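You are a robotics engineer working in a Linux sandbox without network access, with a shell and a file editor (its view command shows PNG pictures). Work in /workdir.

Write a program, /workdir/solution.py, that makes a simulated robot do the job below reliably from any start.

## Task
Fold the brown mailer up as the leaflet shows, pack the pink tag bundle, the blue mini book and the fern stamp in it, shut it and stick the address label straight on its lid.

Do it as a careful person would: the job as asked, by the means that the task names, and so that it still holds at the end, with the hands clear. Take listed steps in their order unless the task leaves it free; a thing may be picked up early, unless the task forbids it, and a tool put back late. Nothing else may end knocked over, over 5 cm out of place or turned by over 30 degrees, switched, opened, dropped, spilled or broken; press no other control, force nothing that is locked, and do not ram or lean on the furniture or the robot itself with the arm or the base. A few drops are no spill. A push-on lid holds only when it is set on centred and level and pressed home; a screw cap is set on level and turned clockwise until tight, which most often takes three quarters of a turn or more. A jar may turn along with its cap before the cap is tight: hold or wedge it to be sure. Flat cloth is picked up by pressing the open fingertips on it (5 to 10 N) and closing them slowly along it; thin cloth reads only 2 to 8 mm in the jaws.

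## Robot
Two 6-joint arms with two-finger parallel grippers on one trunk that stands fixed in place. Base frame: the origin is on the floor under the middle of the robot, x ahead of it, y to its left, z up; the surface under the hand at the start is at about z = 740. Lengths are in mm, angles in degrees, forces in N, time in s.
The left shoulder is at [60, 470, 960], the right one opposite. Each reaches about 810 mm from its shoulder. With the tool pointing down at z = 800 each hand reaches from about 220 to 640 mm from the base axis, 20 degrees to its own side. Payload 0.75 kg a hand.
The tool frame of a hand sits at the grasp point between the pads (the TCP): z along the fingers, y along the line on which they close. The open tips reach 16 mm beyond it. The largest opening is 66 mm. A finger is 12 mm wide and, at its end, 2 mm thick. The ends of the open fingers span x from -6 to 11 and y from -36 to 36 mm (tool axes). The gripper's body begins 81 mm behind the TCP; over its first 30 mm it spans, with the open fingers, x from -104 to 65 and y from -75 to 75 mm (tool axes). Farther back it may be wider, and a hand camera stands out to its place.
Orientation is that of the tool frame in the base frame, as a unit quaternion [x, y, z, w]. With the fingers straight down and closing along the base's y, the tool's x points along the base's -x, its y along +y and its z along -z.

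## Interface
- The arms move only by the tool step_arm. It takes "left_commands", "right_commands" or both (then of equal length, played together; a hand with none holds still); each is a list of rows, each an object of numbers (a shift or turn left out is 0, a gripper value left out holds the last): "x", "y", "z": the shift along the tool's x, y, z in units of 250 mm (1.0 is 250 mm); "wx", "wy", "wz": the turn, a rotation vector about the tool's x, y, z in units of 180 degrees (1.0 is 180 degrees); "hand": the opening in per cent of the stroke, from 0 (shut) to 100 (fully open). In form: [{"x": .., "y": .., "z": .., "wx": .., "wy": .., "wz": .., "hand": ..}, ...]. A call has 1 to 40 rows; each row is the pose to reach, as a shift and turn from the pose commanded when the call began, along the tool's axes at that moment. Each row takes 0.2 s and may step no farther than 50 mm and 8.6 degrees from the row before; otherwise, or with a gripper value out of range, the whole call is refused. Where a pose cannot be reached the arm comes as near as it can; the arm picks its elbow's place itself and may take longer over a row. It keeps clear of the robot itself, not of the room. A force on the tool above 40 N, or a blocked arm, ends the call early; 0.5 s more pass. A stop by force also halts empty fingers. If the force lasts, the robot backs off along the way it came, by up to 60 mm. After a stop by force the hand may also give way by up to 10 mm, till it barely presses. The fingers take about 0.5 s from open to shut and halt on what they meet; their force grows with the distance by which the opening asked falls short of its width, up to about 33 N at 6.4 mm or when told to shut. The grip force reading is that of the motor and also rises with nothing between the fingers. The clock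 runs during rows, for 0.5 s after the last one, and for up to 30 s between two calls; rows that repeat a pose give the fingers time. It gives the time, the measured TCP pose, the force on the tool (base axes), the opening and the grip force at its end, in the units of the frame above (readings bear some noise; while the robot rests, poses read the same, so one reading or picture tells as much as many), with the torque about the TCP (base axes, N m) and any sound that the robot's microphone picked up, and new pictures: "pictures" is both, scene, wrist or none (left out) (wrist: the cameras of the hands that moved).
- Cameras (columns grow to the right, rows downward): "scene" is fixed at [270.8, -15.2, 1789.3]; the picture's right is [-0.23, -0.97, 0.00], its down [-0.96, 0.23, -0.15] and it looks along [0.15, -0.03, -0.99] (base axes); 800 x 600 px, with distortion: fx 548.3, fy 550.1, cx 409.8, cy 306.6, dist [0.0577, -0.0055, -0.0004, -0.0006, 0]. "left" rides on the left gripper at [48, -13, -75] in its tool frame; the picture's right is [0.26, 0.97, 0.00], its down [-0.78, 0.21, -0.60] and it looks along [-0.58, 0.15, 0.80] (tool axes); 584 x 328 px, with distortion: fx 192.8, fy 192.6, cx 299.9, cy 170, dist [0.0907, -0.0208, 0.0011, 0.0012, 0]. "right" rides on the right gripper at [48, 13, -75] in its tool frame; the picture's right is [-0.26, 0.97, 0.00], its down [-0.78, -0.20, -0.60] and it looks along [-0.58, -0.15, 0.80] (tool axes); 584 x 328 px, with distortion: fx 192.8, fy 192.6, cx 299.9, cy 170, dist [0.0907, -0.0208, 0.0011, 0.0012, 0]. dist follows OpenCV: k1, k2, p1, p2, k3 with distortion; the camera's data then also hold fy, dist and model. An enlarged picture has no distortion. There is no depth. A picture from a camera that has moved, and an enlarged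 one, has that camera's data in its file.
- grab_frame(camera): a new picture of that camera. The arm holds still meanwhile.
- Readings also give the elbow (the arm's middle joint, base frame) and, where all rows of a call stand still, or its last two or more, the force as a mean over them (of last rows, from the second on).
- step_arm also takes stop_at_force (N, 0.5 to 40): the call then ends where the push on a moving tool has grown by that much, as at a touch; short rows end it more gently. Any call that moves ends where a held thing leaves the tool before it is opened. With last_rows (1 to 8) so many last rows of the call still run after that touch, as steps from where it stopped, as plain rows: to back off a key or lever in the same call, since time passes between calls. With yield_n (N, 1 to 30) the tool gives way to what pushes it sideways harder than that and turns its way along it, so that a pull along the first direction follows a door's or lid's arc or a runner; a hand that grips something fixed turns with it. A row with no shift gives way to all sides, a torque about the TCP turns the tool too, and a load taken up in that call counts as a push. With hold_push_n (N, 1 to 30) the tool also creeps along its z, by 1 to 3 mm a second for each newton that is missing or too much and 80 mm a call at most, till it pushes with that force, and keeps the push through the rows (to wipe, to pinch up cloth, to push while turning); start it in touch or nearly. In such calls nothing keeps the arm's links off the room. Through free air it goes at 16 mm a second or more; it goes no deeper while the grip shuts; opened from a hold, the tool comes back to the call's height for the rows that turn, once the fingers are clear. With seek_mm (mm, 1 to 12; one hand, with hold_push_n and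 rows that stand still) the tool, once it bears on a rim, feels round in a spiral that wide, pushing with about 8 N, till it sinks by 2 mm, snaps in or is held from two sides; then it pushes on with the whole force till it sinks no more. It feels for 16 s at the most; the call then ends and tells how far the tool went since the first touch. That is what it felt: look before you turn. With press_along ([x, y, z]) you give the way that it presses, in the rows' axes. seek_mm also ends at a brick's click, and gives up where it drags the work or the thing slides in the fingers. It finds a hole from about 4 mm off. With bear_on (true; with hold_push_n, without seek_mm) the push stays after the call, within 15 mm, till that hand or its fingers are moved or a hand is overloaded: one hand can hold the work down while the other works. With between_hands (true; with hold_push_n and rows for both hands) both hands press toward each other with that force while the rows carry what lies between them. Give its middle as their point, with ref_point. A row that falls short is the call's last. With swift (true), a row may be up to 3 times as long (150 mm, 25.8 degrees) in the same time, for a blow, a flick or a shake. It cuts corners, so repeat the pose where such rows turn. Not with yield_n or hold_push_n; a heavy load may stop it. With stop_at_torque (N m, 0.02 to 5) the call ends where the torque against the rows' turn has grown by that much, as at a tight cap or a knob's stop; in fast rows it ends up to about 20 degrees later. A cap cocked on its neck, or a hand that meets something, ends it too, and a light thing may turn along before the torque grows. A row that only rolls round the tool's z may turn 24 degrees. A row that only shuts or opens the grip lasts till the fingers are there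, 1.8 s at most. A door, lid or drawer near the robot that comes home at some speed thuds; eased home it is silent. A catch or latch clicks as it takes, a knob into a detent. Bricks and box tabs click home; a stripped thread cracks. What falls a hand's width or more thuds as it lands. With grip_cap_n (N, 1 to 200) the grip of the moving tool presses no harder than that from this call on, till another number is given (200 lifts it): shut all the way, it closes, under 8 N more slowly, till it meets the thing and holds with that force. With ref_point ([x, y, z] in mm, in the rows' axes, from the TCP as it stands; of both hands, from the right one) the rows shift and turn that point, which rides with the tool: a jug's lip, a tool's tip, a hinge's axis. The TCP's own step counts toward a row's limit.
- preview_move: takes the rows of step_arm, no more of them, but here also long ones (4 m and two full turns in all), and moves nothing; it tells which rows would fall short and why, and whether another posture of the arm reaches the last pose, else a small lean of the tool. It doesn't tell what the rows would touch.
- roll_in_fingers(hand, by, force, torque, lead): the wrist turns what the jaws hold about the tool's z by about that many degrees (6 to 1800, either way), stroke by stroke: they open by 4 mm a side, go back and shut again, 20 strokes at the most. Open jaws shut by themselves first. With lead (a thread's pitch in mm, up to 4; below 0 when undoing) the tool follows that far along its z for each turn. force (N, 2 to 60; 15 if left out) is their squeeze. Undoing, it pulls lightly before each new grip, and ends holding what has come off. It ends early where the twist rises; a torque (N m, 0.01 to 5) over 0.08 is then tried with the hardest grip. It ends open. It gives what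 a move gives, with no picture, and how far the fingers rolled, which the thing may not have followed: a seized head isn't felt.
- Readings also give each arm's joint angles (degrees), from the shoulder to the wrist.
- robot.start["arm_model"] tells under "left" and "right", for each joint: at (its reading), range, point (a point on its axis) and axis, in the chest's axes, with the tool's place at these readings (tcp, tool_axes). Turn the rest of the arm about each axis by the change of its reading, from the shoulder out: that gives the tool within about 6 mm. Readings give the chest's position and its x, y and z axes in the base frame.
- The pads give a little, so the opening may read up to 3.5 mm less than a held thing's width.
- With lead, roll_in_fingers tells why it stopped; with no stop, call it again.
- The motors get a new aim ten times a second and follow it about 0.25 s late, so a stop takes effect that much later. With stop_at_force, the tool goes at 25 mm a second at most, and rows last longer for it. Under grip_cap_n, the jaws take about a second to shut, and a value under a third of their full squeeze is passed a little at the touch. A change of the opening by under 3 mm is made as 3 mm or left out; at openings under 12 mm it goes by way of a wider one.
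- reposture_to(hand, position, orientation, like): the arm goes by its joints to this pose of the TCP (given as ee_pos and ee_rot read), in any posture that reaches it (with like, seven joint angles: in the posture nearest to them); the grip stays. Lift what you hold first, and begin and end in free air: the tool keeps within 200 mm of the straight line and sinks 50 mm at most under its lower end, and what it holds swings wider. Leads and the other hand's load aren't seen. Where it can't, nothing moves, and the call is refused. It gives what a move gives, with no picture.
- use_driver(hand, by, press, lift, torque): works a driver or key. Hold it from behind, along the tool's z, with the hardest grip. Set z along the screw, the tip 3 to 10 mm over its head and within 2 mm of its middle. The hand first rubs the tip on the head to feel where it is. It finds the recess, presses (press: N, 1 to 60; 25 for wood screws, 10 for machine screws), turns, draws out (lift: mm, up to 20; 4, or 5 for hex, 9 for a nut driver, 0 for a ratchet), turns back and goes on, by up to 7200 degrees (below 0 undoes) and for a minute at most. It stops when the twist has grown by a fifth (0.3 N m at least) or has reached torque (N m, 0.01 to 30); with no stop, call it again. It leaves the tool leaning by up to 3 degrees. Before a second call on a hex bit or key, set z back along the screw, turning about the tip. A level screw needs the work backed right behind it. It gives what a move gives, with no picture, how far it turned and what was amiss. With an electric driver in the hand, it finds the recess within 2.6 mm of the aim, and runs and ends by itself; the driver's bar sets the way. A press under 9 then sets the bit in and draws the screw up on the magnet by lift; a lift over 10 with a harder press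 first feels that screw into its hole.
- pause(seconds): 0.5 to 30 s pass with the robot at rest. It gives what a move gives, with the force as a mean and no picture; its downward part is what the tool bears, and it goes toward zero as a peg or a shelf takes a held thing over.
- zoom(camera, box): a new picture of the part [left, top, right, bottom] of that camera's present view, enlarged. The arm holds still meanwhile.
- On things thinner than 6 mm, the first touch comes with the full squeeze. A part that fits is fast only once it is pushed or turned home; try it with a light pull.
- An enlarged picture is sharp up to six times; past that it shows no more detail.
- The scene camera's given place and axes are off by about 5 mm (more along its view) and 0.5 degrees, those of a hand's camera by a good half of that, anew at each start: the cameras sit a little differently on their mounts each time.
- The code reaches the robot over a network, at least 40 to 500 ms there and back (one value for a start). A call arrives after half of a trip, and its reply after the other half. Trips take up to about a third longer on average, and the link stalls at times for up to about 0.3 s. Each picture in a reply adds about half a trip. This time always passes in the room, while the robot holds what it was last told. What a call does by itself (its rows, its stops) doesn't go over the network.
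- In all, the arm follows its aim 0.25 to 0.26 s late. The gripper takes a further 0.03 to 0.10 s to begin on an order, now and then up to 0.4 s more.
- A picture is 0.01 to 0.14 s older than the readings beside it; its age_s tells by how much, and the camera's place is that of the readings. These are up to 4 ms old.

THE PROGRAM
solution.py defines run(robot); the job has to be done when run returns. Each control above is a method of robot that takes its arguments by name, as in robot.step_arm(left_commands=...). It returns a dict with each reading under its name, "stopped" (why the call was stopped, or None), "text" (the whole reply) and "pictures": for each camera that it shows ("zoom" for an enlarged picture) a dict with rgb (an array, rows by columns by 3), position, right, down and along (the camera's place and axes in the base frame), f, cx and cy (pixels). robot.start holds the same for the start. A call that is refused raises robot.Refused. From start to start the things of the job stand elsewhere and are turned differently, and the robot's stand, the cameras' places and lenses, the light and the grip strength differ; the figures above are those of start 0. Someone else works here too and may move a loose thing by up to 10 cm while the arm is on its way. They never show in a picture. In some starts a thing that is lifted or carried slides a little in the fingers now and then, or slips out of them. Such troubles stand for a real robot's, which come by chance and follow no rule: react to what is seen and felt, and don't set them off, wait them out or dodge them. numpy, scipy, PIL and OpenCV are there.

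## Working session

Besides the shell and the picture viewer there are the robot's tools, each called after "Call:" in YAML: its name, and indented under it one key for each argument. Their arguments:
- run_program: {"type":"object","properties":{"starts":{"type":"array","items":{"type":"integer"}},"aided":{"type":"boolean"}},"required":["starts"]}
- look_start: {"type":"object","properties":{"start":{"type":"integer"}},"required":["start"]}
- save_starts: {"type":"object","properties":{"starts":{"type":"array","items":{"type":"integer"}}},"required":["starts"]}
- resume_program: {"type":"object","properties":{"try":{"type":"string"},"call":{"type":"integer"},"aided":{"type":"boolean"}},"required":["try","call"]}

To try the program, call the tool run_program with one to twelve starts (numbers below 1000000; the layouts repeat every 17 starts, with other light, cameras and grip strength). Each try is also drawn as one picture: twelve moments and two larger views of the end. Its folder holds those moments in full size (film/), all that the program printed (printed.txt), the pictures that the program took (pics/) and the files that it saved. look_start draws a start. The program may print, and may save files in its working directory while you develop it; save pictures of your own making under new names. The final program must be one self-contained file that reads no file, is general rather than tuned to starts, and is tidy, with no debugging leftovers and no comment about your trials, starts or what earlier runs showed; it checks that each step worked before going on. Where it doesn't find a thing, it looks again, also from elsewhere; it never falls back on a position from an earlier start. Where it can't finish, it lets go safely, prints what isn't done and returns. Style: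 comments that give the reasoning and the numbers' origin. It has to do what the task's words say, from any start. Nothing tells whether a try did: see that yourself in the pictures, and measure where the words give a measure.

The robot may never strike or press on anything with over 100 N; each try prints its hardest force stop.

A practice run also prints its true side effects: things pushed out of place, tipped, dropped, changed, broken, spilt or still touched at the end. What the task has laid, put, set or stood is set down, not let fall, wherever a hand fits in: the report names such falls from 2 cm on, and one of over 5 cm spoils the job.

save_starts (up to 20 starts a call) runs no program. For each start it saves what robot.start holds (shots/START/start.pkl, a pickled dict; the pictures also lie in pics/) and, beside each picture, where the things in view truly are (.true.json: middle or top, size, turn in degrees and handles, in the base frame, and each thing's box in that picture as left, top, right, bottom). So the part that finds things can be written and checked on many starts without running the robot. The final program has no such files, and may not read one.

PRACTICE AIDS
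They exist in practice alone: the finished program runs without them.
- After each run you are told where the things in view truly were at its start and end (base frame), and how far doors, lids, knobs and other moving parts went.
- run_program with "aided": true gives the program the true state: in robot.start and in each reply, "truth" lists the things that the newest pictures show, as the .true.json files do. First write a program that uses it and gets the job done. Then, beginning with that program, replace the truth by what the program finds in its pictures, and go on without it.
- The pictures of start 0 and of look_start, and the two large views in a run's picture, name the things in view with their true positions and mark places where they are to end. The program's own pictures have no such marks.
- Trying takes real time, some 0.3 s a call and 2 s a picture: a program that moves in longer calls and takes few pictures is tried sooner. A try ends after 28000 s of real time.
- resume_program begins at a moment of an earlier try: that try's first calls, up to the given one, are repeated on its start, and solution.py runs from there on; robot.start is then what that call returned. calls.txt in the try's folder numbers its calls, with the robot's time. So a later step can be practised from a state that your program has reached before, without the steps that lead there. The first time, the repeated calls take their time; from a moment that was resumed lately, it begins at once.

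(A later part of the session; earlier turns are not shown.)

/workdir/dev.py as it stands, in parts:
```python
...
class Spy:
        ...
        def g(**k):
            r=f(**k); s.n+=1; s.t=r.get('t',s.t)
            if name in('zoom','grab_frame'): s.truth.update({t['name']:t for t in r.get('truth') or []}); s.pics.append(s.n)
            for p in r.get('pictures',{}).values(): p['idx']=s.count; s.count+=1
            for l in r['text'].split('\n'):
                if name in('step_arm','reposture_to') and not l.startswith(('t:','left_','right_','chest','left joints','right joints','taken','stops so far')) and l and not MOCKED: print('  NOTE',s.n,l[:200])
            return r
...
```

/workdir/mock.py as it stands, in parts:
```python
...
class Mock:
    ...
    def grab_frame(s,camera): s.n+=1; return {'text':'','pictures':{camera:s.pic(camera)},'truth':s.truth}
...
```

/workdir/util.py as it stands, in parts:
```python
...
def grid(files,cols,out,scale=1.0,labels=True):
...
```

```bash
cd /workdir && cat src/h_bench.py && cat src/d_arm.py
```

```text
# ---------------------------------------------------------------- moves that all steps share
def lower_jaw(point, R):
    """Where the middle of the open fingertips is when the lower one of them is at this point."""
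    return point + R[:, 1] * np.sign(R[2, 1]) * 100 * JAW


def named(part, arm):
    return part + (' L' if arm.sign > 0 else ' R')


def resistance(angle, length):
    """Moment in N mm with which a crease of this length resists its first folding."""
    return (0.45 * angle + 7) * length / 120


def overbend(rest):
    """How far to bend a crease, for some seconds, so that it springs back to this angle."""
    return rest / 0.64 + 8.3


class Site:
    """Where the mailer should lie for a step: near a given place, with these panels clear of the other things.

    The hands need the rectangles low (u from, to, v from, to) free of all things, and high free of the feeder.
    """

    def __init__(self, things, near, panels, low=(), high=(), dxs=(-10, 0, 10)):
        def filled(rectangles):
            return [(u, v, 0) for u0, u1, v0, v1 in rectangles
                    for u in np.linspace(u0, u1, 6) for v in np.linspace(v0, v1, 9)]
        card = list(RIM_POINT[np.isin(RIM_PANEL, [NAMES.index(name) for name in panels])])
        card += [point * (0.5, 0.85, 1) for point in card[::3]]
        self.things, self.low, self.high = things, np.array(card + filled(low)), np.array(card + filled(low + high))
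        x, y, yaw = near
        self.goal = min((Mailer(x + dx, y + dy, yaw) for dx in dxs for dy in range(-120, 121, 4)),
                        key=lambda place: abs(place.y - y) + 2 * abs(place.x - x) + 30 * self.crowding(place))

    def crowding(self, place):
        """By how much things are nearer than 18 mm. Nudging one that is to be packed matters the least."""
        def short(thing, points):
            return max(0, 18 - thing.gap(points @ place.R.T + place.at(0, 0, 0)))
        return sum(short(thing, self.low) / 2 if name in ITEMS else short(thing, self.high)
                   for name, thing in self.things.items())

    def suits(self, place, slack):
        """Toward the robot there is little to spare, and each degree of yaw brings an ear 2.5 mm nearer."""
        return (place.apart(self.goal) < slack and place.x - 2.5 * abs(place.yaw) > self.goal.x - 24
                and self.crowding(place) < self.crowding(self.goal) + slack / 3)


class Bench(Robot):
    """The robot together with what it knows of the things before it.

    Places are given in mailer axes as for the left hand, and are mirrored for the right one.
    """

    def __init__(self, link):
        super().__init__(link)
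        self.cameras = {arm: Shot(link.start['pictures'][arm.side if arm else 'scene'], arm)
                        for arm in (None, *self.arms)}
        self.mailer, self.scene_error, self.things = None, np.zeros(6), {}
        self.locked, self.packed, self.doubted, self.stuck = set(), [], [], False
        self.bent = {name: 151 for name in NAMES}      # how far each crease was last overbent
        # A hand is 'away', 'watching', 'working', or holds the mailer in the way that is named here.
        self.duty = {arm: 'away' for arm in self.arms}

    def other(self, arm):
        return self.right if arm is self.left else self.left

    def at(self, arm, u, v, w):
        return self.mailer.at(u, arm.sign * v, w)

    def along(self, arm, u, v, w):
        return self.mailer.R @ vec(u, arm.sign * v, w)

    def aim(self, arm, heading, tilt, roll=0):
        return self.mailer.R @ pointing(arm.sign * heading, tilt, arm.sign * roll)

    def panel(self, name, folds):
        """Turn and shift of a panel if these creases were folded so."""
        Rs, ts = self.mailer.copy(folds).frames()
        return Rs[NAMES.index(name)], ts[NAMES.index(name)]

    def aside(self, arm):
        """Free air beside the mailer, where the hand may swing round without sweeping over anything."""
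        return vec(320, arm.sign * max(270, 290 + arm.sign * self.mailer.y), TABLE + 235)

    def enter(self, arm, poses, opening):
        """Make ready beside the mailer for work that passes through these poses."""
        self.release(arm)
        self.swing(arm, self.aside(arm), poses[0][1], poses)
        arm.opening, self.duty[arm] = opening, 'working'

    def leave(self, arm, *via):
        self.move({arm: [(arm.pose()[0], None, None, FREE), *[(p,) for p in via], (self.aside(arm),)]}, partly=True)
        self.duty[arm] = 'away'

    def grip(self, arm, force):
        """Shut the jaws; under a cap on their force this takes about a second."""
        self.move({arm: [(None, None, 0)] + [()] * 4}, grip_cap_n=force)

    def ungrip(self, arm, opening):
        """Open the jaws, in a call of its own so that they are clear before the hand moves."""
        self.move({arm: [(None, None, opening, FREE), (), ()]}, grip_cap_n=200)

    def release(self, *arms):
        """Take these hands off the mailer if they are holding it."""
        for arm in arms:
            if self.duty[arm] in ('away', 'watching', 'working'):
                continue
            if self.duty[arm] in ('front wall', 'side wall'):
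                self.move({arm: [(arm.pose()[0], None, None, FREE), ()]})
                self.ungrip(arm, 45)
            out = self.along(arm, 0, 30, 55) if self.duty[arm] == 'wall top' else 100 * Z
            self.leave(arm, arm.pose()[0] + out)

    def let_go(self):
        """After a mishap: open the working hands, draw them back along their fingers, and clear the table."""
        for arm in sorted(self.arms, key=lambda arm: self.duty[arm] != 'working'):
            if self.duty[arm] == 'working':
                arm.carrying = False
                tip, R = arm.pose()
                self.move({arm: [(tip, R, None, FREE)]})
                self.ungrip(arm, min(100, arm.width / (2 * JAW) + 30))
                back = tip - 60 * R[:, 2] * (tip[2] < TABLE + 200)
                self.leave(arm, back, back + max(0, TABLE + 150 - back[2]) * Z)
            self.release(arm)

    def until(self, done, step, tries=4):
        """Repeat a step, which begins from whatever the cameras last showed, until its work is done."""
        trouble = 'no progress'
        for _ in range(tries):
            if done():
                return
            try:
                step()
            except Failed as failure:
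                trouble = failure
                print('%s; letting go and looking again' % failure)
                self.let_go()
                if self.mailer:
                    self.look(self.mailer.folds)
        if not done():
            raise Failed(trouble)

    # ------------------------------------------------------------ looking
    def watch(self, arm):
        """Turn the hand's camera toward the mailer, with the fingers out of the way below it."""
        if self.duty[arm] == 'away':
            self.swing(arm, self.aside(arm), pointing(-78 * arm.sign, 16, 180))
            self.move({arm: [(None, None, 100)]})
            self.duty[arm] = 'watching'

    def shots(self, points):
        """Enlarged pictures of these points, from the scene camera and from the hands that are free."""
        for arm in self.arms:
            self.watch(arm)
        return [close_up(self, arm, points) for arm in (None, *self.arms) if not arm or self.duty[arm] == 'watching']

    def look(self, expected=None):
        """Measure the mailer anew. The creases that are named have moved, probably to these angles."""
        self.mailer = track(self, self.mailer.copy(expected), list(expected or ()))

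    def moved(self):
        """Look, and give up the step if the mailer is no longer where the hands took it to be."""
        before = self.mailer
        self.mailer = track(self, before, []).copy(before.folds)
        if self.mailer.apart(before) > 20:
            raise Failed('the mailer has moved')

    # ------------------------------------------------------------ holding
    def press(self, spots, force):
        """Set the shut fingertips of one hand or both down on the card: {arm: (point, tool axes)}."""
        # A leaning fingertip touches with its corner, 6 mm from its middle.
        low = {arm: point + 6 * abs(R[2, 0]) * Z for arm, (point, R) in spots.items()}
        for arm, (point, R) in spots.items():
            self.enter(arm, [(point + 100 * Z, R), (point, R)], 0)
        self.move({arm: [(p + 100 * Z,), (p + 8 * Z,)] for arm, p in low.items()})
        self.settle(*spots)
        self.move({arm: [(p - Z,), (None, None, None, -force * Z)] for arm, p in low.items()}, step=4)

    def spot(self, arm, place, attitude=None, goal=None):
        """A point on the flat card and the tool's axes; by default the hand leans toward its shoulder."""
        point = self.at(arm, *place, CARD)
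        if attitude:
            return point, self.aim(arm, *attitude)
        end = (goal or self.mailer).at(place[0], arm.sign * place[1], CARD)
        reach = point - arm.points[1]
        choices = [pointing(np.degrees(np.arctan2(reach[1], reach[0])), tilt) for tilt in (62, 70, 78, 86, 54)]
        return point, arm.choose(choices, lambda R: [(p, R) for p in (point + 100 * Z, point, end, end + 100 * Z)])

    def hold(self, arm, place, attitude=None, force=14):
        """Pin the card to the mat with one fingertip."""
        if self.duty[arm] != (place, force):
            self.press({arm: self.spot(arm, place, attitude)}, force)
            self.duty[arm] = (place, force)
            self.moved()

    def carry(self, arm, goal):
        """Slide the box, one of whose walls is between the jaws, to the goal."""
        tip, R = arm.pose()
        self.move({arm: [(tip, R, 0, -2 * Z), (), ()]}, grip_cap_n=25)
        self.move({arm: [(goal.at(*self.mailer.local(tip)), goal.R @ self.mailer.R.T @ R), (), ()]}, step=8)
        self.mailer = goal.copy(self.mailer.folds)

    def clamp(self, arm, goal=None):
        """Pinch the front wall and bear down on it, which keeps the box from sliding and from turning."""
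        if self.duty[arm] == 'front wall' and not goal:
            return
        tip, R = self.at(arm, -61.5, 36, 54), self.aim(arm, -90, 55, 180)
        self.enter(arm, [(tip + 70 * Z, R), (tip, R)], 50)
        self.move({arm: [(tip + 70 * Z,), (tip,)]})
        self.settle(arm)
        self.grip(arm, 25)
        if not 0.8 < arm.width < 7:
            raise Failed('the front wall is not between the jaws')
        if goal:
            self.carry(arm, goal)
        self.move({arm: [(None, None, None, -10 * Z), ()]})
        self.duty[arm] = 'front wall'
        self.moved()

    def steady(self, arm):
        """Bear down on the top of a side wall, the one place that the closing lid leaves free."""
        if self.duty[arm] == 'wall top':
            return
        tip, R = self.at(arm, -22, 91, 77), self.aim(arm, -90, 58, 180)
        self.enter(arm, [(tip, R)], 60)
        self.move({arm: [(self.at(arm, -22, 125, 130),), (tip + 8 * Z,)]})
        self.settle(arm)
        self.move({arm: [(tip,), (None, None, None, -10 * Z), ()]}, step=4)
        self.duty[arm] = 'wall top'
        self.moved()

    # ------------------------------------------------------------ placing
    def slide(self, goal):
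        """Slide the blank toward the goal under two fingertips, which grip card better than card grips the mat."""
        start = self.mailer
        # The back ears are far from the robot's platform; once they are up, the side strips serve.
        spot = ((98, 116), None) if start.folds['back'] < 10 else ((5, 152), (-90, 60))
        self.press({arm: self.spot(arm, *spot, goal) for arm in self.arms}, 4)
        paths, ends = {}, {}
        for arm in self.arms:
            place = (*start.local(arm.pose()[0])[:2], arm.pose(arm.aim)[0][2] - TABLE)
            way = [Mailer(start.x + t * (goal.x - start.x), start.y + t * (goal.y - start.y),
                          start.yaw + t * (goal.yaw - start.yaw)).at(*place) for t in (0.02, 0.25, 0.5, 0.75, 1)]
            paths[arm] = [(p, None, None, 2.5 * unit(way[-1] - way[0]) - 4 * Z) for p in way] + [()]
            ends[arm] = way[-1]
        self.move(paths, step=6)
        for _ in range(3):
            short = {arm: (ends[arm] - arm.pose()[0]) * vec(1, 1, 0) for arm in self.arms}
            if max(map(np.linalg.norm, short.values())) < 3:
                break
            self.move({arm: [(arm.pose(arm.aim)[0] + short[arm],), ()] for arm in self.arms}, step=4)
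        self.mailer = goal.copy(start.folds)
        self.move({arm: [(arm.pose()[0], None, None, FREE), (arm.pose()[0] + 100 * Z,), (self.aside(arm),)]
                   for arm in self.arms})
        self.duty = {arm: 'away' for arm in self.arms}

    def place(self, site, slack):
        """Bring the mailer to the site, unless it is near enough already."""
        def once():
            raised = [arm for arm in self.arms if self.mailer.folds[named('outer', arm)] > 10]
            if raised:
                self.release(*self.arms)
                self.clamp(next(arm for arm in self.arms if arm in self.locked or arm not in raised), site.goal)
                self.release(*self.arms)
            else:
                self.slide(site.goal)
            self.look()
        if not site.suits(self.mailer, slack):
            self.until(lambda: site.suits(self.mailer, 0.7 * slack), once, 5)


# ---------------------------------------------------------------- arms
JOINTS = [0, 1, 3, 4, 5, 6]     # of the seven readings, the third is not a joint
TIP = vec(2, 0, 16)             # middle of the shut fingertips, in tool axes
JAW = 0.33                      # how far each fingertip is from that middle, for one per cent of opening
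FREE = np.zeros(3)              # no push
STIFFNESS = vec(0.9, 4.6, 4.0, 0.3, 1.2, 0.2)       # of the joints, N m for each degree
PLATFORM = vec(185, 833)        # x and z of the front top edge of the slab that the arms stand on
# Points on the hand's outline, in tool axes: the fingers' rail, the camera and the knob opposite, the wrist.
HAND = np.array([(x, y, z) for xs, ys, zs in (((-22, 22), range(-75, 76, 15), (-81, -111)),
                                              ((-104, -60, 65), (-28, 28), (-81, -111)),
                                              ((-38, 38), (-38, 38), range(-240, -119, 20)))
                 for x in xs for y in ys for z in zs])


class Failed(Exception):
    """A step did not work."""


def one_row(start, goal):
    """The pose on the way to the goal that one row may reach: 50 mm and 8.6 degrees are the limits."""
    shift, turning = goal[0] - start[0], turn_of(goal[1] @ start[1].T)
    part = 1 / max(1, np.linalg.norm(shift) / 49, np.linalg.norm(turning) / 8.4)
    return start[0] + part * shift, turn(part * turning) @ start[1]


class Arm:
    """Kinematics of one arm. Joint angles are as the motors read them; poses are true ones."""

    def __init__(self, side, start):
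        model = start['arm_model'][side]
        chest = vec(*start['chest position'])
        self.side, self.sign = side, 1 if side == 'left' else -1
        self.home = np.array(model['at'])[JOINTS]
        self.range = np.array(model['range'])[JOINTS]
        self.points = np.array(model['point'])[JOINTS] + chest
        self.axes = np.array([unit(a) for a in np.array(model['axis'])[JOINTS]])
        self.tool = (vec(*model['tcp']) + chest, Rot.from_matrix(np.array(model['tool_axes']).T).as_matrix())
        self.offsets = np.zeros(6)      # true joint angles less their readings
        self.mount = np.zeros(6)        # turn and shift of the camera on its mount
        self.q = self.home.copy()       # last reading
        self.aim = self.home.copy()     # where the joints are meant to be
        self.told = self.tool           # the pose last commanded
        self.way = np.zeros(6)          # which way each joint last turned
        self.trim = np.zeros(6)         # what the model of the lag misses
        self.opening = 100.0
        self.push = FREE                # the force that the fingertips are to exert
        self.carrying = False

    def chain(self, q):
        """Joint axes, points on them and the tool pose for these angles."""
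        R, t, joint_axes, points = np.eye(3), np.zeros(3), [], []
        for axis, point, angle in zip(self.axes, self.points, q - self.home):
            joint_axes.append(R @ axis)
            points.append(R @ point + t)
            Q = turn(axis * angle)
            t = t + R @ (point - Q @ point)
            R = R @ Q
        return np.array(joint_axes), np.array(points), R @ self.tool[0] + t, R @ self.tool[1]

    def pose(self, q=None):
        """True place of the fingertips' middle and the tool's axes."""
        _, _, p, R = self.chain((self.q if q is None else q) + self.offsets)
        return p + R @ TIP, R

    def miss(self):
        """From where the fingertips are meant to be to where they are."""
        return self.pose()[0] - self.pose(self.aim)[0]

    def solve(self, tip, R, q):
        """Joint angles near q for this pose, or None if it is out of reach."""
        q = q + self.offsets
        for _ in range(40):
            joint_axes, points, p, now = self.chain(q)
            p = p + now @ TIP
            miss = np.r_[tip - p, 200 * np.radians(turn_of(R @ now.T))]
            if np.abs(miss).max() < 0.02:
                return q - self.offsets
            J = np.vstack([np.cross(joint_axes, p - points).T, 200 * joint_axes.T])
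            step = np.degrees(np.linalg.solve(J.T @ J + 4 * np.eye(6), J.T @ miss))
            q = q + step * min(1, 20 / np.abs(step).max())
        return None

    def postures(self, tip, R):
        """All elbow-up joint angles within the joints' ranges that give this pose."""
        wrist = tip - 216 * R[:, 2] - self.points[1]
        heading = np.degrees(np.arctan2(wrist[1], wrist[0])) * self.axes[0][2]
        found = []
        for roll in (0, 90, 180, -90):
            q = self.solve(tip, R, vec(heading, 25, 90, roll, 50, 0))
            if q is not None:
                q = wrap(q)
                for c in (q, wrap(q * vec(1, 1, 1, 1, -1, 1) + vec(0, 0, 0, 180, 0, 180))):
                    c = self.solve(tip, R, c)
                    if c is not None and self.margin(c) > 0:
                        found.append(c)
                break
        return found

    def room(self, q, poses):
        """The least margin on the way from q through these poses; below zero if one is out of reach.

        A wrist that is nearly straight counts as a small margin, since its joints spin there.
        """
        least = self.margin(q)
        for tip, R, *_ in poses:
            start, now = self.pose(q)
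            for part in (0.25, 0.5, 0.75, 1):
                q = self.solve(start + (tip - start) * part, turn(turn_of(R @ now.T) * part) @ now, q)
                if q is None:
                    return -99
                least = min(least, self.margin(q), abs(q[4]) / 2)
        return least

    def posture_for(self, poses):
        """A rating, and the posture at the first pose that leaves the most room for the others."""
        return max(((min(self.room(q, poses[1:]), 15) - abs(q[3]) / 100 + (q[4] > 0), q)
                    for q in self.postures(*poses[0][:2])), key=lambda option: option[0], default=(-99, None))

    def choose(self, choices, poses, enough=6):
        """The first of the choices whose poses leave enough room, else the one that leaves the most."""
        return max(choices, key=lambda choice: min(self.posture_for(poses(choice))[0], enough))

    def margin(self, q):
        """Degrees left to the nearest end of a joint's range; the elbow locks straight near 11."""
        return min((q - self.range[:, 0]).min(), (self.range[:, 1] - q).min(), q[2] - 20)

    def headroom(self, q):
        """How near the hand is to the platform, in truth or as the robot reckons it from its readings."""
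        points = np.vstack([p + HAND @ R.T for _, _, p, R in (self.chain(q), self.chain(q + self.offsets))])
        return outside(points[:, ::2] - PLATFORM).min()

    def lag(self, q):
        """How far each joint sags under the arm's weight, and how far friction holds it back.

        The links weigh about 0.8, 0.9 and 0.85 kg; the joints give 0.15 degrees for each N m.
        """
        joint_axes, points, p, R = self.chain(q)
        torque = np.zeros(6)
        for kg, centre, joints in ((0.8, 0.45 * points[1] + 0.55 * points[2], 2),
                                   (0.9, (points[2] + points[4]) / 2, 3),
                                   (0.85, p + R @ vec(8, 0, -120), 6)):
            moments = np.cross(centre - points[:joints], -0.00981 * kg * Z)
            torque[:joints] += np.sum(moments * joint_axes[:joints], 1)
        return 0.15 * torque, vec(0.3, 0.24, 0.25, 0.25, 0.17, 0.35) + 0.07 * np.abs(torque)

    def order(self, q):
        """The pose to command so that the joints come to rest at q, exerting self.push."""
        change = q - self.aim
        # Below 0.04 degrees a joint is not worth dragging through its band of friction.
        self.way = np.where(np.abs(change) > 0.04, np.sign(change), self.way)
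        self.aim = q
        sag, band = self.lag(q)
        joint_axes, points, p, R = self.chain(q)
        strain = np.cross(joint_axes, p + R @ TIP - points) @ self.push / 1000 / STIFFNESS
        return self.chain(q - sag + self.way * band + strain + self.trim)[2:]

    def halted(self):
        """A stop makes the pose of that moment the commanded one, and the arm then sags from it."""
        sag, band = self.lag(self.q)
        self.told = self.chain(self.q - sag + np.clip(sag, -band, band))[2:]
        self.aim, self.way, self.push = self.q, np.sign(sag), FREE


class Robot:
    """Both arms, moved by waypoints (fingertip place, tool axes, opening in per cent, push)."""

    def __init__(self, link):
        self.link = link
        self.left, self.right = self.arms = [Arm(side, link.start) for side in ('left', 'right')]
        self.clicks = 0
        self.note(link.start)

    def note(self, reply):
        self.reply = reply
        self.clicks += sum(line.count('click') for line in reply['text'].split('\n') if line.startswith('heard'))
        for arm in self.arms:
            arm.q = np.array(reply[arm.side + '_joint angles'])[JOINTS]
            arm.width = reply[arm.side + '_gripper_width']
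        return reply

    def wait(self, seconds):
        self.note(self.link.pause(seconds=seconds))

    def plan(self, paths, step, partly):
        """Joint angles and opening for each row, the hands passing their waypoints together."""
        state = {arm: (*arm.pose(arm.aim), arm.opening, arm.push) for arm in paths}
        rows = {arm: [] for arm in paths}
        q = {arm: arm.aim for arm in paths}
        for i in range(max(len(path) for path in paths.values())):
            goal = {}
            for arm, path in paths.items():
                given = list(path[i]) if i < len(path) else []
                goal[arm] = [old if new is None else new for old, new in zip(state[arm], given + [None] * 4)]
            turns = {arm: turn_of(goal[arm][1] @ state[arm][1].T) for arm in paths}
            # Room is left below a row's limits for the lag's sake.
            count = max(int(np.ceil(max(np.linalg.norm(goal[arm][0] - state[arm][0]) / step,
                                        np.linalg.norm(goal[arm][3] - state[arm][3]) / 3,
                                        np.linalg.norm(turns[arm]) / 5, 1) - 1e-6)) for arm in paths)
            for arm in paths:
                tip, R, _, push = state[arm]
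                for part in np.arange(1, count + 1) / count:
                    q[arm] = arm.solve(tip + (goal[arm][0] - tip) * part, turn(turns[arm] * part) @ R, q[arm])
                    if q[arm] is None or arm.margin(q[arm]) < 0:
                        if partly:
                            return rows
                        raise Failed('the %s hand cannot reach %s' % (arm.side, np.round(goal[arm][0])))
                    rows[arm].append((q[arm], goal[arm][2], push + (goal[arm][3] - push) * part))
            state = goal
        return rows

    def move(self, paths, step=25, partly=False, **options):
        """Play the waypoints of one hand or both, at most step mm a row; partly: as far as one hand can reach."""
        rows = self.plan(paths, step, partly)
        first, count = 0, len(next(iter(rows.values())))
        while first < count:
            commands = {}
            for arm in rows:
                p0, R0 = arm.told
                commands[arm.side + '_commands'] = lines = []
                for q, arm.opening, arm.push in rows[arm][first:first + 40]:
                    arm.told = p, R = one_row(arm.told, arm.order(q))
                    numbers = np.r_[R0.T @ (p - p0) / 250, turn_of(R0.T @ R) / 180, arm.opening]
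                    lines.append(dict(zip(('x', 'y', 'z', 'wx', 'wy', 'wz', 'hand'), map(float, numbers))))
            stopped = self.note(self.link.step_arm(**commands, **options))['stopped']
            if not stopped and 'out of reach' in self.reply['text']:
                # The robot ends a call short of its own body, and that pose becomes the commanded one.
                for arm in rows:
                    arm.aim = arm.q
                    arm.told = arm.order(arm.q)
                if partly or all(np.linalg.norm(arm.pose()[0] - arm.pose(rows[arm][-1][0])[0]) < 12 for arm in rows):
                    return
                raise Failed('the robot is in its own way')
            if not stopped:
                first += 40
                continue
            for arm in rows:
                arm.halted()
            # Card that brushes both fingers counts as held; losing it is no reason to stop.
            row = re.search(r'row (\d+).*left the tool', stopped)
            if not row or any(arm.carrying for arm in rows):
                raise Failed(stopped)
            first += max(int(row.group(1)) - 1, 0)

    def swing(self, arm, tip, R, later=()):
        """Go by the joints, through free air, into a posture that leaves room for the later poses."""
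        rating, q = arm.posture_for([(tip, R), *later])
        if rating < -2:
            raise Failed('the %s hand cannot reach its work' % arm.side)
        self.repose(arm, q)

    def repose(self, arm, q, splits=3):
        """Go to these joint angles; where the robot finds no way, go by way of their half."""
        start = arm.q
        arm.aim, arm.trim, arm.push = start, np.zeros(6), FREE
        p, R = arm.order(q)
        try:
            self.note(self.link.reposture_to(hand=arm.side, position=p.tolist(), like=np.insert(q, 2, 0).tolist(),
                                             orientation=Rot.from_matrix(R).as_quat().tolist()))
            arm.told = p, R
        except self.link.Refused as refusal:
            arm.aim = start
            if not splits:
                raise Failed(str(refusal))
            self.repose(arm, (start + q) / 2, splits - 1)
            self.repose(arm, q, splits - 1)

    def settle(self, *arms, within=1.0):
        """Trim the command until the fingertips are where they are meant to be.

        A hand that does not come nearer is touching something, and its trim is taken back.
        """
        before = {arm: (np.inf, arm.trim) for arm in arms}
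        for _ in range(3):
            paths = {}
            for arm, (last, trim) in list(before.items()):
                off = np.linalg.norm(arm.miss())
                if off > 0.8 * last and off > 3:
                    arm.trim, paths[arm] = trim, [()]
                    del before[arm]
                elif off > within:
                    before[arm], paths[arm] = (off, arm.trim), [arm.pose(arm.aim)]
                    # A joint that was dragged to the end of its band shows what the model misses.
                    lag = np.where((arm.aim - arm.q) * arm.way > 0, arm.aim - arm.q, 0)
                    arm.trim, arm.aim = arm.trim + lag * min(1, 6 / off), arm.q
            if not paths:
                break
            self.move(paths)
```

```bash
cd /workdir && cat dev.py && cat mk.sh mk_mock.sh l.sh && cat x4.py && ls; ls runs | tail -30
```

```text
# ---- dev helpers
import pickle,base64,os,io,traceback,time,sys
np.set_printoptions(precision=1, suppress=True, linewidth=220)
PEEK=False; STATE=None; TRUTH=False; STOP_AT=None; MOCKED=False; CAP=0
class Spy:
    def __init__(s,r): s.r=r; s.start=r.start; s.Refused=r.Refused; s.n=0; s.truth={}; s.t=0; s.pics=[]; s.count=0; s.all=[]
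    def __getattr__(s,name):
        f=getattr(s.r,name)
        def g(**k):
            r=f(**k); s.n+=1; s.t=r.get('t',s.t)
            if name in('zoom','grab_frame'): s.truth.update({t['name']:t for t in r.get('truth') or []}); s.pics.append(s.n)
            for p in r.get('pictures',{}).values(): p['idx']=s.count; s.count+=1
            for l in r['text'].split('\n'):
                if name in('step_arm','reposture_to') and not l.startswith(('t:','left_','right_','chest','left joints','right joints','taken','stops so far')) and l and not MOCKED: print('  NOTE',s.n,l[:200])
            return r
        return g
def part_name(t):
    w=t['name'].split()[2:]; s={'left':' L','right':' R'}.get(w[0],''); w=' '.join(w[1:] if s else w)
    return {'front wall':'front','back wall':'back','tuck flap':'flap','lid wing':'wing','outer wall':'outer','wall top':'top','inner wall':'inner'}.get(w,w)+s
def centre_of(n):
    o=np.array(PANELS[n][3],float); return (o.min(0)+o.max(0))/2
def true_state(T,guess):
    m=T.get('brown mailer')
    if m is None: return None,set()
    parts={part_name(t):t for t in T.values() if 'now' in t and t['name'].startswith('brown')}
    M=Mailer(m['centre'][0],m['centre'][1],wrap(m['yaw']+90),{**guess,**{n:t['now'] for n,t in parts.items()}})
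    free=set()
    for n in parts:
        p=PANELS[n][0]
        while p!='bottom': free.add(p); p=PANELS[p][0]
    free=sorted(free-set(parts))
    if free:
        from scipy.optimize import least_squares
        f=lambda x:np.concatenate([M.copy(dict(zip(free,x))).point(n,*centre_of(n))-vec(*t['centre']) for n,t in parts.items()]+[0.02*(x-[M.folds[n] for n in free])])
        M.folds.update(zip(free,least_squares(f,[M.folds[n] for n in free]).x))
    M.tilt=m.get('tilt',0)
    return M,set(parts)|set(free)
def mine(b,p):
    c,off=b.OFF; return turn(Z*off[2])@(vec(*p)-c)+c+vec(off[0],off[1],0)
def short(M,known=NAMES,skip=True):
    return ' '.join('%s=%.0f%s'%(n.replace('front','F').replace('back','B').replace('ear','e').replace('inner','i').replace('outer','o').replace('top','t').replace('wing','w').replace(' ',''),M.folds[n],'?'*(n not in known)) for n in NAMES if abs(M.folds[n])>1.5)+' @%.0f,%.0f,%.1f'%(M.x,M.y,M.yaw)
def caller():
    f=sys._getframe(1); out=[]
    while f:
        n=f.f_code.co_name
        if n not in('track','look','<lambda>','until','run','real_run','wrapped','<module>','<listcomp>','<genexpr>') and n in globals() or n in('moved','hold','clamp','steady','slide'): out.append(n)
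        f=f.f_back
    return '<'.join(out[:3])
def record(b,kind,shots,**more):
    if MOCKED: return
    d=dict(kind=kind,shots=[(s.idx,s.arm and s.arm.side,s.arm and s.q) for s in shots],scene_error=b.scene_error,
           arms={a.side:dict(offsets=a.offsets,mount=a.mount,q=a.q,duty=b.duty[a],width=a.width) for a in b.arms},truth=dict(b.link.truth),OFF=getattr(b,'OFF',None),**more)
    with open('look_%04d.pkl'%b.link.n,'wb') as f: pickle.dump(d,f)
real_shot=Shot.__init__; TAKEN=[]
def shot_init(s,picture,arm=None):
    real_shot(s,picture,arm); s.idx=picture.get('idx'); TAKEN.append((s.idx,arm and arm.side,arm and arm.q))
Shot.__init__=shot_init
def plain(M): return M and (M.x,M.y,M.yaw,dict(M.folds))
real_shots=Bench.shots
def spy_shots(b,points):
    b.link.truth.clear(); b.taken=real_shots(b,points); return b.taken
Bench.shots=spy_shots
real_track=globals().get('track'); real_follow=follow; QS=[]
def follow(*a):
    out=real_follow(*a); QS.append(round(float(out[1]),2)); return out
def track(b,mailer,loose):
    if MOCKED: b.shots(mailer.outline()); return mailer
    t0=time.process_time(); seen=None; QS.clear()
    if real_track:
        try: seen=real_track(b,mailer,loose)
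        except Failed as e:
            print('  track failed',e)
            if not TRUTH: record(b,'track',b.taken,prior=plain(mailer),loose=loose,true=None,known=set(),where=caller()); raise
    else: b.shots(mailer.outline())
    shots=b.taken; pics=list(b.link.pics); dt=time.process_time()-t0
    T,known=true_state(b.link.truth,(seen or mailer).folds)
    if TRUTH and (T is None or set(loose[:4])-known):
        for c in('scene','left','right'): b.link.grab_frame(camera=c)
        T,known=true_state(b.link.truth,(seen or mailer).folds)
    b.link.pics=pics; tilt=0
    if T and hasattr(b,'OFF'): tilt=T.tilt; T=Mailer(*mine(b,(T.x,T.y,0))[:2],T.yaw+b.OFF[1][2],T.folds)
    record(b,'track',shots,prior=plain(mailer),loose=loose,true=plain(T),known=known,where=caller(),seen=plain(seen))
    line='%d %ds %s: %s'%(b.link.n,b.link.t,caller(),short(T,known) if T else short(seen or mailer))+(' tilt %d'%tilt if tilt else '')
    if T and seen:
        bad={n:round(seen.folds[n]-T.folds[n]) for n in known if abs(seen.folds[n]-T.folds[n])>(1.9 if n in('front','back') and T.folds[n]>50 else 4 if n[:3] not in('top','inn') else 25)}
        line+=' | err %.1f %.1f %.1f %s'%(seen.x-T.x,seen.y-T.y,seen.yaw-T.yaw,bad or '')
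    print(line,'q',*QS)
    return (T or seen or mailer) if TRUTH else seen
def true_thing(b,name,size):
    t=b.link.truth.get(name)
    if t: return Thing(mine(b,t['centre']),t['yaw']+b.OFF[1][2]+90*(t['size'][1]>t['size'][0]),size)
def truth_of(b,name):
    T=hasattr(b,'OFF') and true_thing(b,name.replace('label','address label'),SIZES[name])
    if T and name=='label': T.yaw=wrap(T.yaw,180)
    return T or None
real_rec=recognise; LAST=[None]
def recognise(*a):
    LAST[0]=(1,np.zeros(3),0) if MOCKED else real_rec(*a); return LAST[0]
real_spot=spot_thing
def spot_thing(b,shot,name,guess,reach,*a):
    if MOCKED:
        b.link.grab_frame(camera='scene'); T=truth_of(b,name); T.yaw=guess.yaw+wrap(T.yaw-guess.yaw,180); return guess if b.stuck else T
    seen=real_spot(b,shot,name,guess,reach,*a); T=truth_of(b,name)
    record(b,'spot',[shot],name=name,guess=(guess.centre,guess.yaw),reach=reach,mailer=plain(b.mailer))
    print(b.link.n,'spot',name,shot.arm and shot.arm.side[0],'%.2f'%LAST[0][0],seen and (seen.centre.round(),round(seen.yaw)),seen and T and ('err',(seen.centre-T.centre).round(),round(wrap(seen.yaw-T.yaw,180))))
    return seen
real_lih=label_in_hand
def label_in_hand(b,arm,swivel):
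    out=real_lih(b,arm,swivel); print(b.link.n,'label in hand',LAST[0],out,'width',arm.width); return out
real_measure=measure_robot
def measure_robot(b):
    if MOCKED:
        b.link.grab_frame(camera='scene'); b.mailer=true_state(b.link.truth,{})[0]; park(b,*b.arms)
    else: real_measure(b)
    T=true_state(b.link.truth,{})[0]
    if T: b.OFF=vec(T.x,T.y,0),vec(b.mailer.x-T.x,b.mailer.y-T.y,b.mailer.yaw-T.yaw)
    MOCKED or print('survey',short(b.mailer),T and b.OFF[1],b.left.offsets,b.right.offsets)
class Pk(pickle.Pickler):
    def persistent_id(s,o): return o.__name__ if isinstance(o,type) and o.__module__==Arm.__module__ else None
class Unpk(pickle.Unpickler):
    def persistent_load(s,n): return globals()[n]
def save(b):
    if MOCKED: return
    d={k:v for k,v in b.__dict__.items() if k not in('link','reply','taken','cameras')}
    cams={a:{**s.__dict__,'tint':None,'given':{**s.given.__dict__,'rgb':s.given.rgb.shape}} for a,s in b.cameras.items()}
    with open('ck_%04d.pkl'%b.link.n,'wb') as f: Pk(f).dump((d,cams,b.link.n))
real_until=Bench.until
def until(b,done,step,*a,**k):
    if STATE and b.mailer and b.mailer.folds['back ear L']>60 and {'raise_front','raise_back','bend_back','set_wall'}&set(step.__code__.co_names): return
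    if STATE and b.mailer and b.mailer.folds['outer L']>30 and 'step' in step.__code__.co_freevars: return
    def logged():
        if b.mailer: save(b)
        if STOP_AT and STOP_AT(b): end(); raise SystemExit
        try: step()
        except Failed:
            print('  FAILED at',b.link.n,'>'.join('%s:%d'%(f.name,f.lineno) for f in traceback.extract_tb(sys.exc_info()[2])[1:] if f.name!='<lambda>'))
            if MOCKED: raise SystemExit
            raise
    if a and CAP: a=(min(a[0],CAP),)
    return real_until(b,done,logged,*a,**k)
Bench.until=until
def peek(b,tag):
    if MOCKED: return
    b.link.truth.clear(); pics=list(b.link.pics)
    for c in('scene','left','right'): b.link.grab_frame(camera=c)
    T,known=true_state(b.link.truth,{})
    if T: print('  %d peek %s'%(b.link.n,tag),short(Mailer(*mine(b,(T.x,T.y,0))[:2],T.yaw+b.OFF[1][2],T.folds),known),'tilt',T.tilt)
real_wait=Robot.wait
def wait(b,seconds):
    real_wait(b,seconds)
    if PEEK and seconds>10 and sys._getframe(1).f_code.co_name!='fold_front_ear': peek(b,'dwell')
Robot.wait=wait
real_move=Robot.move
def move(b,paths,*a,**k):
    try: return real_move(b,paths,*a,**k)
    finally:
        if not MOCKED and b.mailer:
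            f=sys._getframe(1)
            if PEEK and f.f_code.co_name=='roll_strip' and k.get('step')==2: peek(b,'iron %s'%[round(x) for x in next(iter(paths)).miss()])
            with open('trace.txt','a') as o: o.write('%d %s:%d '%(b.link.n,f.f_code.co_name,f.f_lineno)+' | '.join('%s tip %s miss %s F %s w %.1f'%(h.side[0],b.mailer.local(h.pose()[0]).round(),h.miss()@b.mailer.R,(h.force@b.mailer.R).round(),h.width) for h in paths)+'\n')
Robot.move=move
real_grip=Bench.grip
def grip(b,arm,force):
    real_grip(b,arm,force)
    if MOCKED: arm.width=next((s[1] for n,s in ITEMS.items() if n not in b.packed),0) if force==8 else 2.2
    else: print('  %d grip %.1f miss %s'%(b.link.n,arm.width,arm.miss()))
Bench.grip=grip
real_init=Bench.__init__
def init(b,link):
    if STATE is None: return real_init(b,link)
    d,cams,n=Unpk(io.BytesIO(base64.b64decode(STATE))).load(); b.__dict__.update(d); b.link=link; link.n=n; b.reply=link.start; b.cameras={}
    for a,s in cams.items():
        v=object.__new__(View); v.__dict__.update(s['given']); v.rgb=np.zeros(v.rgb,np.uint8); c=b.cameras[a]=object.__new__(Shot); c.__dict__.update(s); c.given=v
Bench.__init__=init
def end(): print("\n"*(0 if MOCKED else 4000))
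real_run=run
def run(robot):
    try: real_run(Spy(robot))
    except SystemExit: return
    except Exception: print('CRASH',traceback.format_exc()[-900:])
    end()
real_peel=peel_label
def peel_label(b,arm):
    s=real_peel(b,arm); print('label style',s,'tilt',round(np.degrees(np.arccos(abs(arm.pose()[1][2,1]))))); return s
real_note=Robot.note
def note(b,reply):
    for arm in b.arms: arm.force=vec(*reply[arm.side+'_contact_force'])
    return real_note(b,reply)
Robot.note=note
# sh mk.sh [extra.py|-] [run call]
cat src/*.py dev.py > solution.py
if [ -n "$1" ] && [ "$1" != - ]; then cat $1 >> solution.py; fi
if [ -n "$2" ]; then f=$(ls runs/$2*/ck_$(printf %04d $3).pkl | tail -1); echo "STATE='$(base64 -w0 $f)'" >> solution.py; echo $f; fi
python3 -m py_compile solution.py
export OMP_NUM_THREADS=1; sh mk.sh x1.py; python3 mock.py "$@" 2>&1 | grep -v '^     \|^  from\|^slide\|roll_strip\|raise_back\|bend_back\|^$'; sh mk.sh
# l.sh run [from] [to] : compact log
grep -v '^$' runs/$1/printed.txt | grep -v ' spot .* None 0\|moved<' | sed -E 's/ [A-Za-z]+=-?[0-9]+\?//g; s/<fold_box//; s/<shut_box//; s/; letting go and looking again//; s/approached as far as the arm can//' | awk -v a=${2:-0} -v b=${3:-9999} '{ if ($1+0>0) n=$1+0; if (n>=a && n<=b) print }' | cut -c1-${4:-200}
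PEEK=True
STOP_AT=lambda b: b.mailer and b.bent['back']>151
__pycache__
c.py
dev.py
dry.py
e.py
ed.py
ev.py
ev2.py
g.py
k.py
l.sh
lib1.py
ls_looks.py
mk.sh
mk_mock.sh
mock.py
ms.py
old
p.sh
pics
q.sh
runs
s.py
shots
sm.py
solution.py
src
start0
t1.py
t10.py
t2.py
t3.py
t4.py
t5.py
t6.py
t60.py
t61.py
t62.py
t63.py
t64.py
t65.py
t66.py
t67.py
t7.py
t70.py
t71.py
t72.py
t73.py
t74.py
t75.py
t76.py
t8.py
t80.py
t81.py
t82.py
t83.py
t84.py
t85.py
t86.py
t87.py
t9.py
unused.py
util.py
v.py
view
x1.py
x2.py
x3.py
x4.py
066_start43
066_start44
066_start45
066_start46
066_start48
067_start49
067_start50
067_start51
067_start53
067_start55
067_start56
067_start58
067_start59
067_start60
067_start62
067_start64
067_start65
068_start100
068_start101
068_start102
068_start103
068_start104
068_start105
068_start106
068_start107
068_start108
068_start109
068_start110
068_start111
069_start100
```

```bash
cd /workdir && sh l.sh 069_start100 | head -80
```

```text
survey  @305,65,11.6 [-4.7  4.1  0.6] [-0.5 -0.   0.6 -1.   1.8 -1.6] [ 1.   0.4 -0.3  0.2 -0.9 -1.9]
95 130s raise_front: @359,28,3.6 | err -0.0 0.4 -0.3 {'outer L': -4} q -0.35 0.73
113 177s raise_front: @402,-4,1.6 | err 0.3 0.5 0.3  q 0.75
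129 207s raise_front: @409,-9,1.6 | err -0.1 0.6 0.4  q 0.75
169 268s hook<raise_front: F=4 @413,-7,1.6 | err -0.4 0.4 0.1  q 0.76
210 330s hook<raise_front: F=28 @413,-6,1.6 | err -0.1 1.1 -0.2  q 0.65
  227 peek dwell F=148 FeL=-32 FeR=-32 @414,-5,0.6 tilt 0
237 393s raise_front: F=89 FeL=-16 FeR=-16 @414,-5,0.6 | err 0.3 0.6 -0.0  q 0.77
256 430s raise_back: F=86 FeL=-16 FeR=-16 @347,27,1.6 | err -0.6 0.1 0.7  q 0.87
274 463s raise_back: F=86 FeL=-16 FeR=-16 @329,32,1.6 | err -0.4 -0.3 0.6  q 0.87
309 520s hook<raise_back: F=87 FeL=-16 FeR=-16 @330,32,1.6 | err -0.2 0.2 0.7  q 0.86
  334 peek dwell F=87 B=140 lid=4 FeL=-16 BeL=-11 wL=-6 FeR=-16 BeR=-11 @322,31,-0.4 tilt 0
345 612s raise_back: F=86 B=81 FeL=-16 FeR=-16 @320,31,-0.4 | err -0.3 0.3 0.6  q 0.88
  363 peek dwell F=75 B=154 lid=-4 FeL=-16 BeL=-49 FeR=-16 @319,31,0.6 tilt 0
373 677s bend_back: F=76 B=92 FeL=-16 BeL=-26 @319,31,0.6 | err -0.5 0.2 -0.1  q 0.86
```

```bash
cd /workdir && ls runs/068_start100 && head -5 runs/068_start100/calls.txt && grep -n "pause" runs/068_start100/calls.txt | head -8 && cat c.py && head -c 1500 runs/068_start100/printed.txt
```

```text
calls.txt
film
film.png
pics
printed.txt
solution.py
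1 1.8 s reposture_to
2 4.1 s reposture_to
3 4.3 s grab_frame
4 5.1 s zoom
5 7.5 s reposture_to
6:6 8.7 s pause
9:9 13.2 s pause
12:12 17.7 s pause
15:15 21.4 s pause
18:18 24.4 s pause
21:21 27.9 s pause
24:24 31.4 s pause
27:27 35.0 s pause
# c.py run call,call,.. [cols] [scale]: pictures of these calls
import sys,glob
from util import *
run=glob.glob('runs/'+sys.argv[1])[0]
fs=sorted(glob.glob(run+'/pics/*.png'),key=lambda f:(int(f.split('/')[-1].split('_')[0]),f))[3:]
calls=[int(l.split()[0]) for l in open(run+'/calls.txt') if 'zoom' in l or 'grab' in l]
assert len(calls)==len(fs),(len(calls),len(fs))
m=dict(zip(calls,fs))
grid([m[int(c)] for c in sys.argv[2].split(',')],int(sys.argv[3]) if len(sys.argv)>3 else 3,'view/g.png',float(sys.argv[4]) if len(sys.argv)>4 else 0.7)
the mailer is not in sight; letting go and looking again
the front wall is not between the jaws; letting go and looking again
the front wall is not between the jaws; letting go and looking again
the front wall is not between the jaws; letting go and looking again
the front wall is not between the jaws; letting go and looking again
the front wall is not between the jaws; letting go and looking again
the front wall is not between the jaws; letting go and looking again
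the right hand cannot reach its work; letting go and looking again
the right hand cannot reach its work; letting go and looking again
the right hand cannot reach its work; letting go and looking again
the right hand cannot reach its work; letting go and looking again
the right hand cannot reach its work; letting go and looking again
the right hand cannot reach its work; letting go and looking again
the right hand cannot reach its work; letting go and looking again
the right hand cannot reach its work; letting go and looking again
the right hand cannot reach its work; letting go and looking again
the right hand cannot reach its work; letting go and looking again
the right hand cannot reach its work; letting go and looking again
the right hand cannot reach its work; letting go and looking again
the right hand cannot reach its work; letting go and looking again
the right hand cannot reach its work; letting go and looking again
the right hand cannot reach its work; letting go and looking again
the right hand cannot re
```

```bash
cd /workdir && awk '{d=$2-p; p=$2; if ($1>=230 && $1<=400) printf "%s:%s(%.0f) ", $1, substr($4,1,4), d}' runs/068_start100/calls.txt
```

```text
230:step(3) 231:step(4) 232:step(5) 233:repo(3) 234:step(1) 235:repo(2) 236:step(1) 237:zoom(0) 238:zoom(0) 239:zoom(0) 240:repo(4) 241:repo(2) 242:step(4) 243:step(1) 244:step(1) 245:step(1) 246:step(2) 247:step(5) 248:step(1) 249:step(1) 250:step(1) 251:step(4) 252:repo(2) 253:step(1) 254:repo(3) 255:step(1) 256:zoom(0) 257:zoom(0) 258:zoom(0) 259:repo(4) 260:repo(3) 261:step(4) 262:step(1) 263:step(1) 264:step(1) 265:step(2) 266:step(2) 267:step(1) 268:step(1) 269:step(1) 270:step(4) 271:repo(2) 272:step(1) 273:repo(3) 274:step(1) 275:zoom(0) 276:zoom(0) 277:zoom(0) 278:repo(4) 279:step(5) 280:step(1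) 281:step(1) 282:step(1) 283:step(2) 284:zoom(0) 285:zoom(0) 286:repo(2) 287:step(4) 288:step(1) 289:step(1) 290:step(1) 291:step(2) 292:step(2) 293:step(1) 294:step(1) 295:step(1) 296:step(1) 297:step(1) 298:step(1) 299:step(1) 300:step(1) 301:step(1) 302:step(1) 303:step(4) 304:step(3) 305:step(6) 306:repo(2) 307:step(1) 308:repo(2) 309:step(1) 310:zoom(0) 311:zoom(0) 312:zoom(0) 313:repo(4) 314:step(5) 315:step(1) 316:step(1) 317:step(1) 318:step(3) 319:zoom(0) 320:zoom(0) 321:repo(2) 322:step(4) 323:step(1) 324:step(1) 325:step(1) 326:step(2) 327:step(2) 328:step(1) 329:step(1) 330:step(1) 331:step(1) 332:step(1) 333:step(1) 334:step(1) 335:step(1) 336:step(1) 337:step(1) 338:step(4) 339:step(3) 340:step(6) 341:repo(2) 342:step(1) 343:repo(2) 344:step(1) 345:zoom(0) 346:zoom(0) 347:zoom(0) 348:repo(5) 349:step(4) 350:step(2) 351:zoom(0) 352:zoom(0) 353:repo(5) 354:step(4) 355:step(1) 356:step(1) 357:step(2) 358:step(3) 359:step(3) 360:step(4) 361:step(5) 362:repo(2) 363:step(3) 364:step(2) 365:step(6) 366:step(1) 367:step(1) 368:step(1) 369:step(1) 370:paus(13) 371:step(3) 372:step(2) 373:step(4) 374:step(4) 375:repo(5) 376:step(1) 377:repo(2) 378:step(1) 379:zoom(0) 380:zoom(0) 381:zoom(0) 382:repo(7) 383:repo(2) 384:step(3) 385:step(1) 386:step(1) 387:step(1) 388:step(2) 389:step(3) 390:step(1) 391:step(1) 392:step(1) 393:step(4) 394:repo(3) 395:step(1) 396:repo(2) 397:step(1) 398:zoom(0) 399:zoom(0) 400:zoom(0) 
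```

```bash
cd /workdir && cat > pk.py <<'EOF'
def run(robot):
    print('\n'.join(l for l in robot.start['text'].split('\n') if l.startswith(('left_ee','left_con','left_gr','left_wr')) or not l.startswith(('left','right','chest')))[:900])
    T={}
    for c in ('scene','left','right'):
        r=robot.grab_frame(camera=c)
        T.update({t['name']:t for t in r.get('truth') or []})
    print({n[13:]:t['now'] for n,t in T.items() if 'now' in t})
    print('\n'*4000)
EOF
cp pk.py solution.py
```

```text
(no output)
```

Call:
resume_program:
  try: "068_start100"
  call: 360
  aided: true

```text
start 100: the program ran to its end; ended at 625 s after 3 calls; force stops 0; side effects: parcel is still touched; parcel left dust is still touched; picture: runs/070_start100/film.png
truly, at the start (base frame, mm): brown mailer middle [310.0, 61.0, 741.0], turned -79.0 degrees; pink tag bundle middle [501.0, 339.0, 748.0], turned -115.0 degrees; brown mailer inside top [314.0, 62.0, 743.0], turned -79.0 degrees; blue mini book middle [600.0, 365.0, 748.0], turned 80.0 degrees; fern stamp middle [373.0, 380.0, 748.0], turned -32.0 degrees; address label middle [467.0, -340.0, 815.0], turned -101.0 degrees; brown mailer left back ear middle [383.0, 195.0, 741.0], turned to 0.0 degrees (shut 90.0, open 0.0); brown mailer left inner wall middle [271.0, 267.0, 741.0], turned to 0.0 degrees (shut 90.0, open 0.0); brown mailer left wall top middle [278.0, 228.0, 741.0], turned to 0.0 degrees (shut 90.0, open 0.0); brown mailer left lid wing middle [481.0, 205.0, 741.0], turned to 0.0 degrees (shut 90.0, open 0.0); brown mailer left outer wall middle [286.0, 189.0, 741.0], turned to 0.0 degrees (shut 90.0, open 0.0); brown mailer right outer wall middle [334.0, -66.0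, 741.0], turned to 0.0 degrees (shut 90.0, open 0.0); brown mailer right wall top middle [342.0, -105.0, 741.0], turned to 0.0 degrees (shut 90.0, open 0.0); brown mailer right back ear middle [427.0, -36.0, 741.0], turned to 0.0 degrees (shut 90.0, open 0.0); brown mailer right inner wall middle [349.0, -144.0, 741.0], turned to 0.0 degrees (shut 90.0, open 0.0); brown mailer right front ear middle [237.0, -72.0, 741.0], turned to -0.0 degrees (shut 90.0, open 0.0)
truly, at the end (base frame, mm): brown mailer middle [340.0, 29.0, 741.0], turned -93.0 degrees; pink tag bundle middle [501.0, 339.0, 748.0], turned -115.0 degrees; blue mini book middle [600.0, 365.0, 748.0], turned 80.0 degrees; fern stamp middle [373.0, 380.0, 748.0], turned -32.0 degrees; address label middle [467.0, -340.0, 815.0], turned -101.0 degrees; brown mailer left lid wing middle [455.0, 130.0, 865.0], turned to 20.8 degrees (shut 90.0, open 0.0); brown mailer front wall middle [276.0, 32.0, 778.0], turned to 87.0 degrees (shut 90.0, open 0.0); brown mailer right outer wall middle [333.0, -101.0, 742.0], turned to 0.0 degrees (shut 90.0, open 0.0); brown mailer right front ear middle [263.0, -84.0, 776.0], turned to -14.3 degrees (shut 90.0, open 0.0); brown mailer back wall middle [419.0, 25.0, 774.0], turned to 60.9 degrees (shut 90.0, open 0.0); brown mailer left back ear middle [425.0, 142.0, 772.0], turned to 0.0 degrees (shut 90.0, open 0.0); brown mailer right back ear middle [412.0, -93.0, 772.0], turned to 0.0 degrees (shut 90.0, open 0.0); brown mailer right wall top middle [330.0, -141.0, 742.0], turned to 0.0 degrees (shut 90.0, open 0.0); brown mailer lid middle [458.0, 22.0, 861.0], turned to 8.2 degrees (shut 90.0, open 0.0); brown mailer right inner wall middle [328.0, -180.0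, 742.0], turned to -0.0 degrees (shut 90.0, open 0.0); brown mailer left wall top middle [349.0, 199.0, 742.0], turned to -0.0 degrees (shut 90.0, open 0.0)
truly, parts that move: brown mailer left back ear turns from 90 (shut) to 0 (open) degrees: 0 at the start, 0 to 0 on the way, 0 at the end; brown mailer left inner wall turns from 90 (shut) to 0 (open) degrees: 0 at the start, 0 to 0 on the way, -0 at the end; brown mailer left wall top turns from 90 (shut) to 0 (open) degrees: 0 at the start, 0 to 0 on the way, -0 at the end; brown mailer left lid wing turns from 90 (shut) to 0 (open) degrees: 0 at the start, 0 to 54.9 on the way, 20.8 at the end; brown mailer left outer wall turns from 90 (shut) to 0 (open) degrees: 0 at the start, 0 to 0 on the way, 0 at the end; brown mailer right outer wall turns from 90 (shut) to 0 (open) degrees: 0 at the start, 0 to 0.1 on the way, 0 at the end; brown mailer right wall top turns from 90 (shut) to 0 (open) degrees: 0 at the start, 0 to 0 on the way, 0 at the end; brown mailer right back ear turns from 90 (shut) to 0 (open) degrees: 0 at the start, 0 to 0 on the way, 0 at the end
```

```bash
cd /workdir && grep -v '^$' runs/070_start100/printed.txt; python3 -c "
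from util import *
import glob
fs=sorted(glob.glob('runs/070_start100/pics/*.png'))[-3:]
print(fs)
grid(fs,2,'view/g.png',1.0)"
```

```text
t: 623.6
left_ee_pos: [442.4, 177.5, 879.7]
left_ee_rot: [-0.401, -0.553, 0.618, -0.389]
left_contact_force: [-4.0, 4.4, 3.5]
left_wrist_torque: [0.15, 0.11, 0.31]
left_gripper_width: 4.0
left_grasp_force: 22.6
{'left lid wing': 20.8, 'front wall': 87.0, 'right outer wall': 0.0, 'right front ear': -14.3, 'back wall': 60.9, 'left back ear': 0.0, 'right back ear': 0.0, 'right wall top': 0.0, 'lid': 8.2, 'right inner wall': -0.0, 'left wall top': -0.0}
['runs/070_start100/pics/409_scene.png', 'runs/070_start100/pics/410_left.png', 'runs/070_start100/pics/411_right.png']
```

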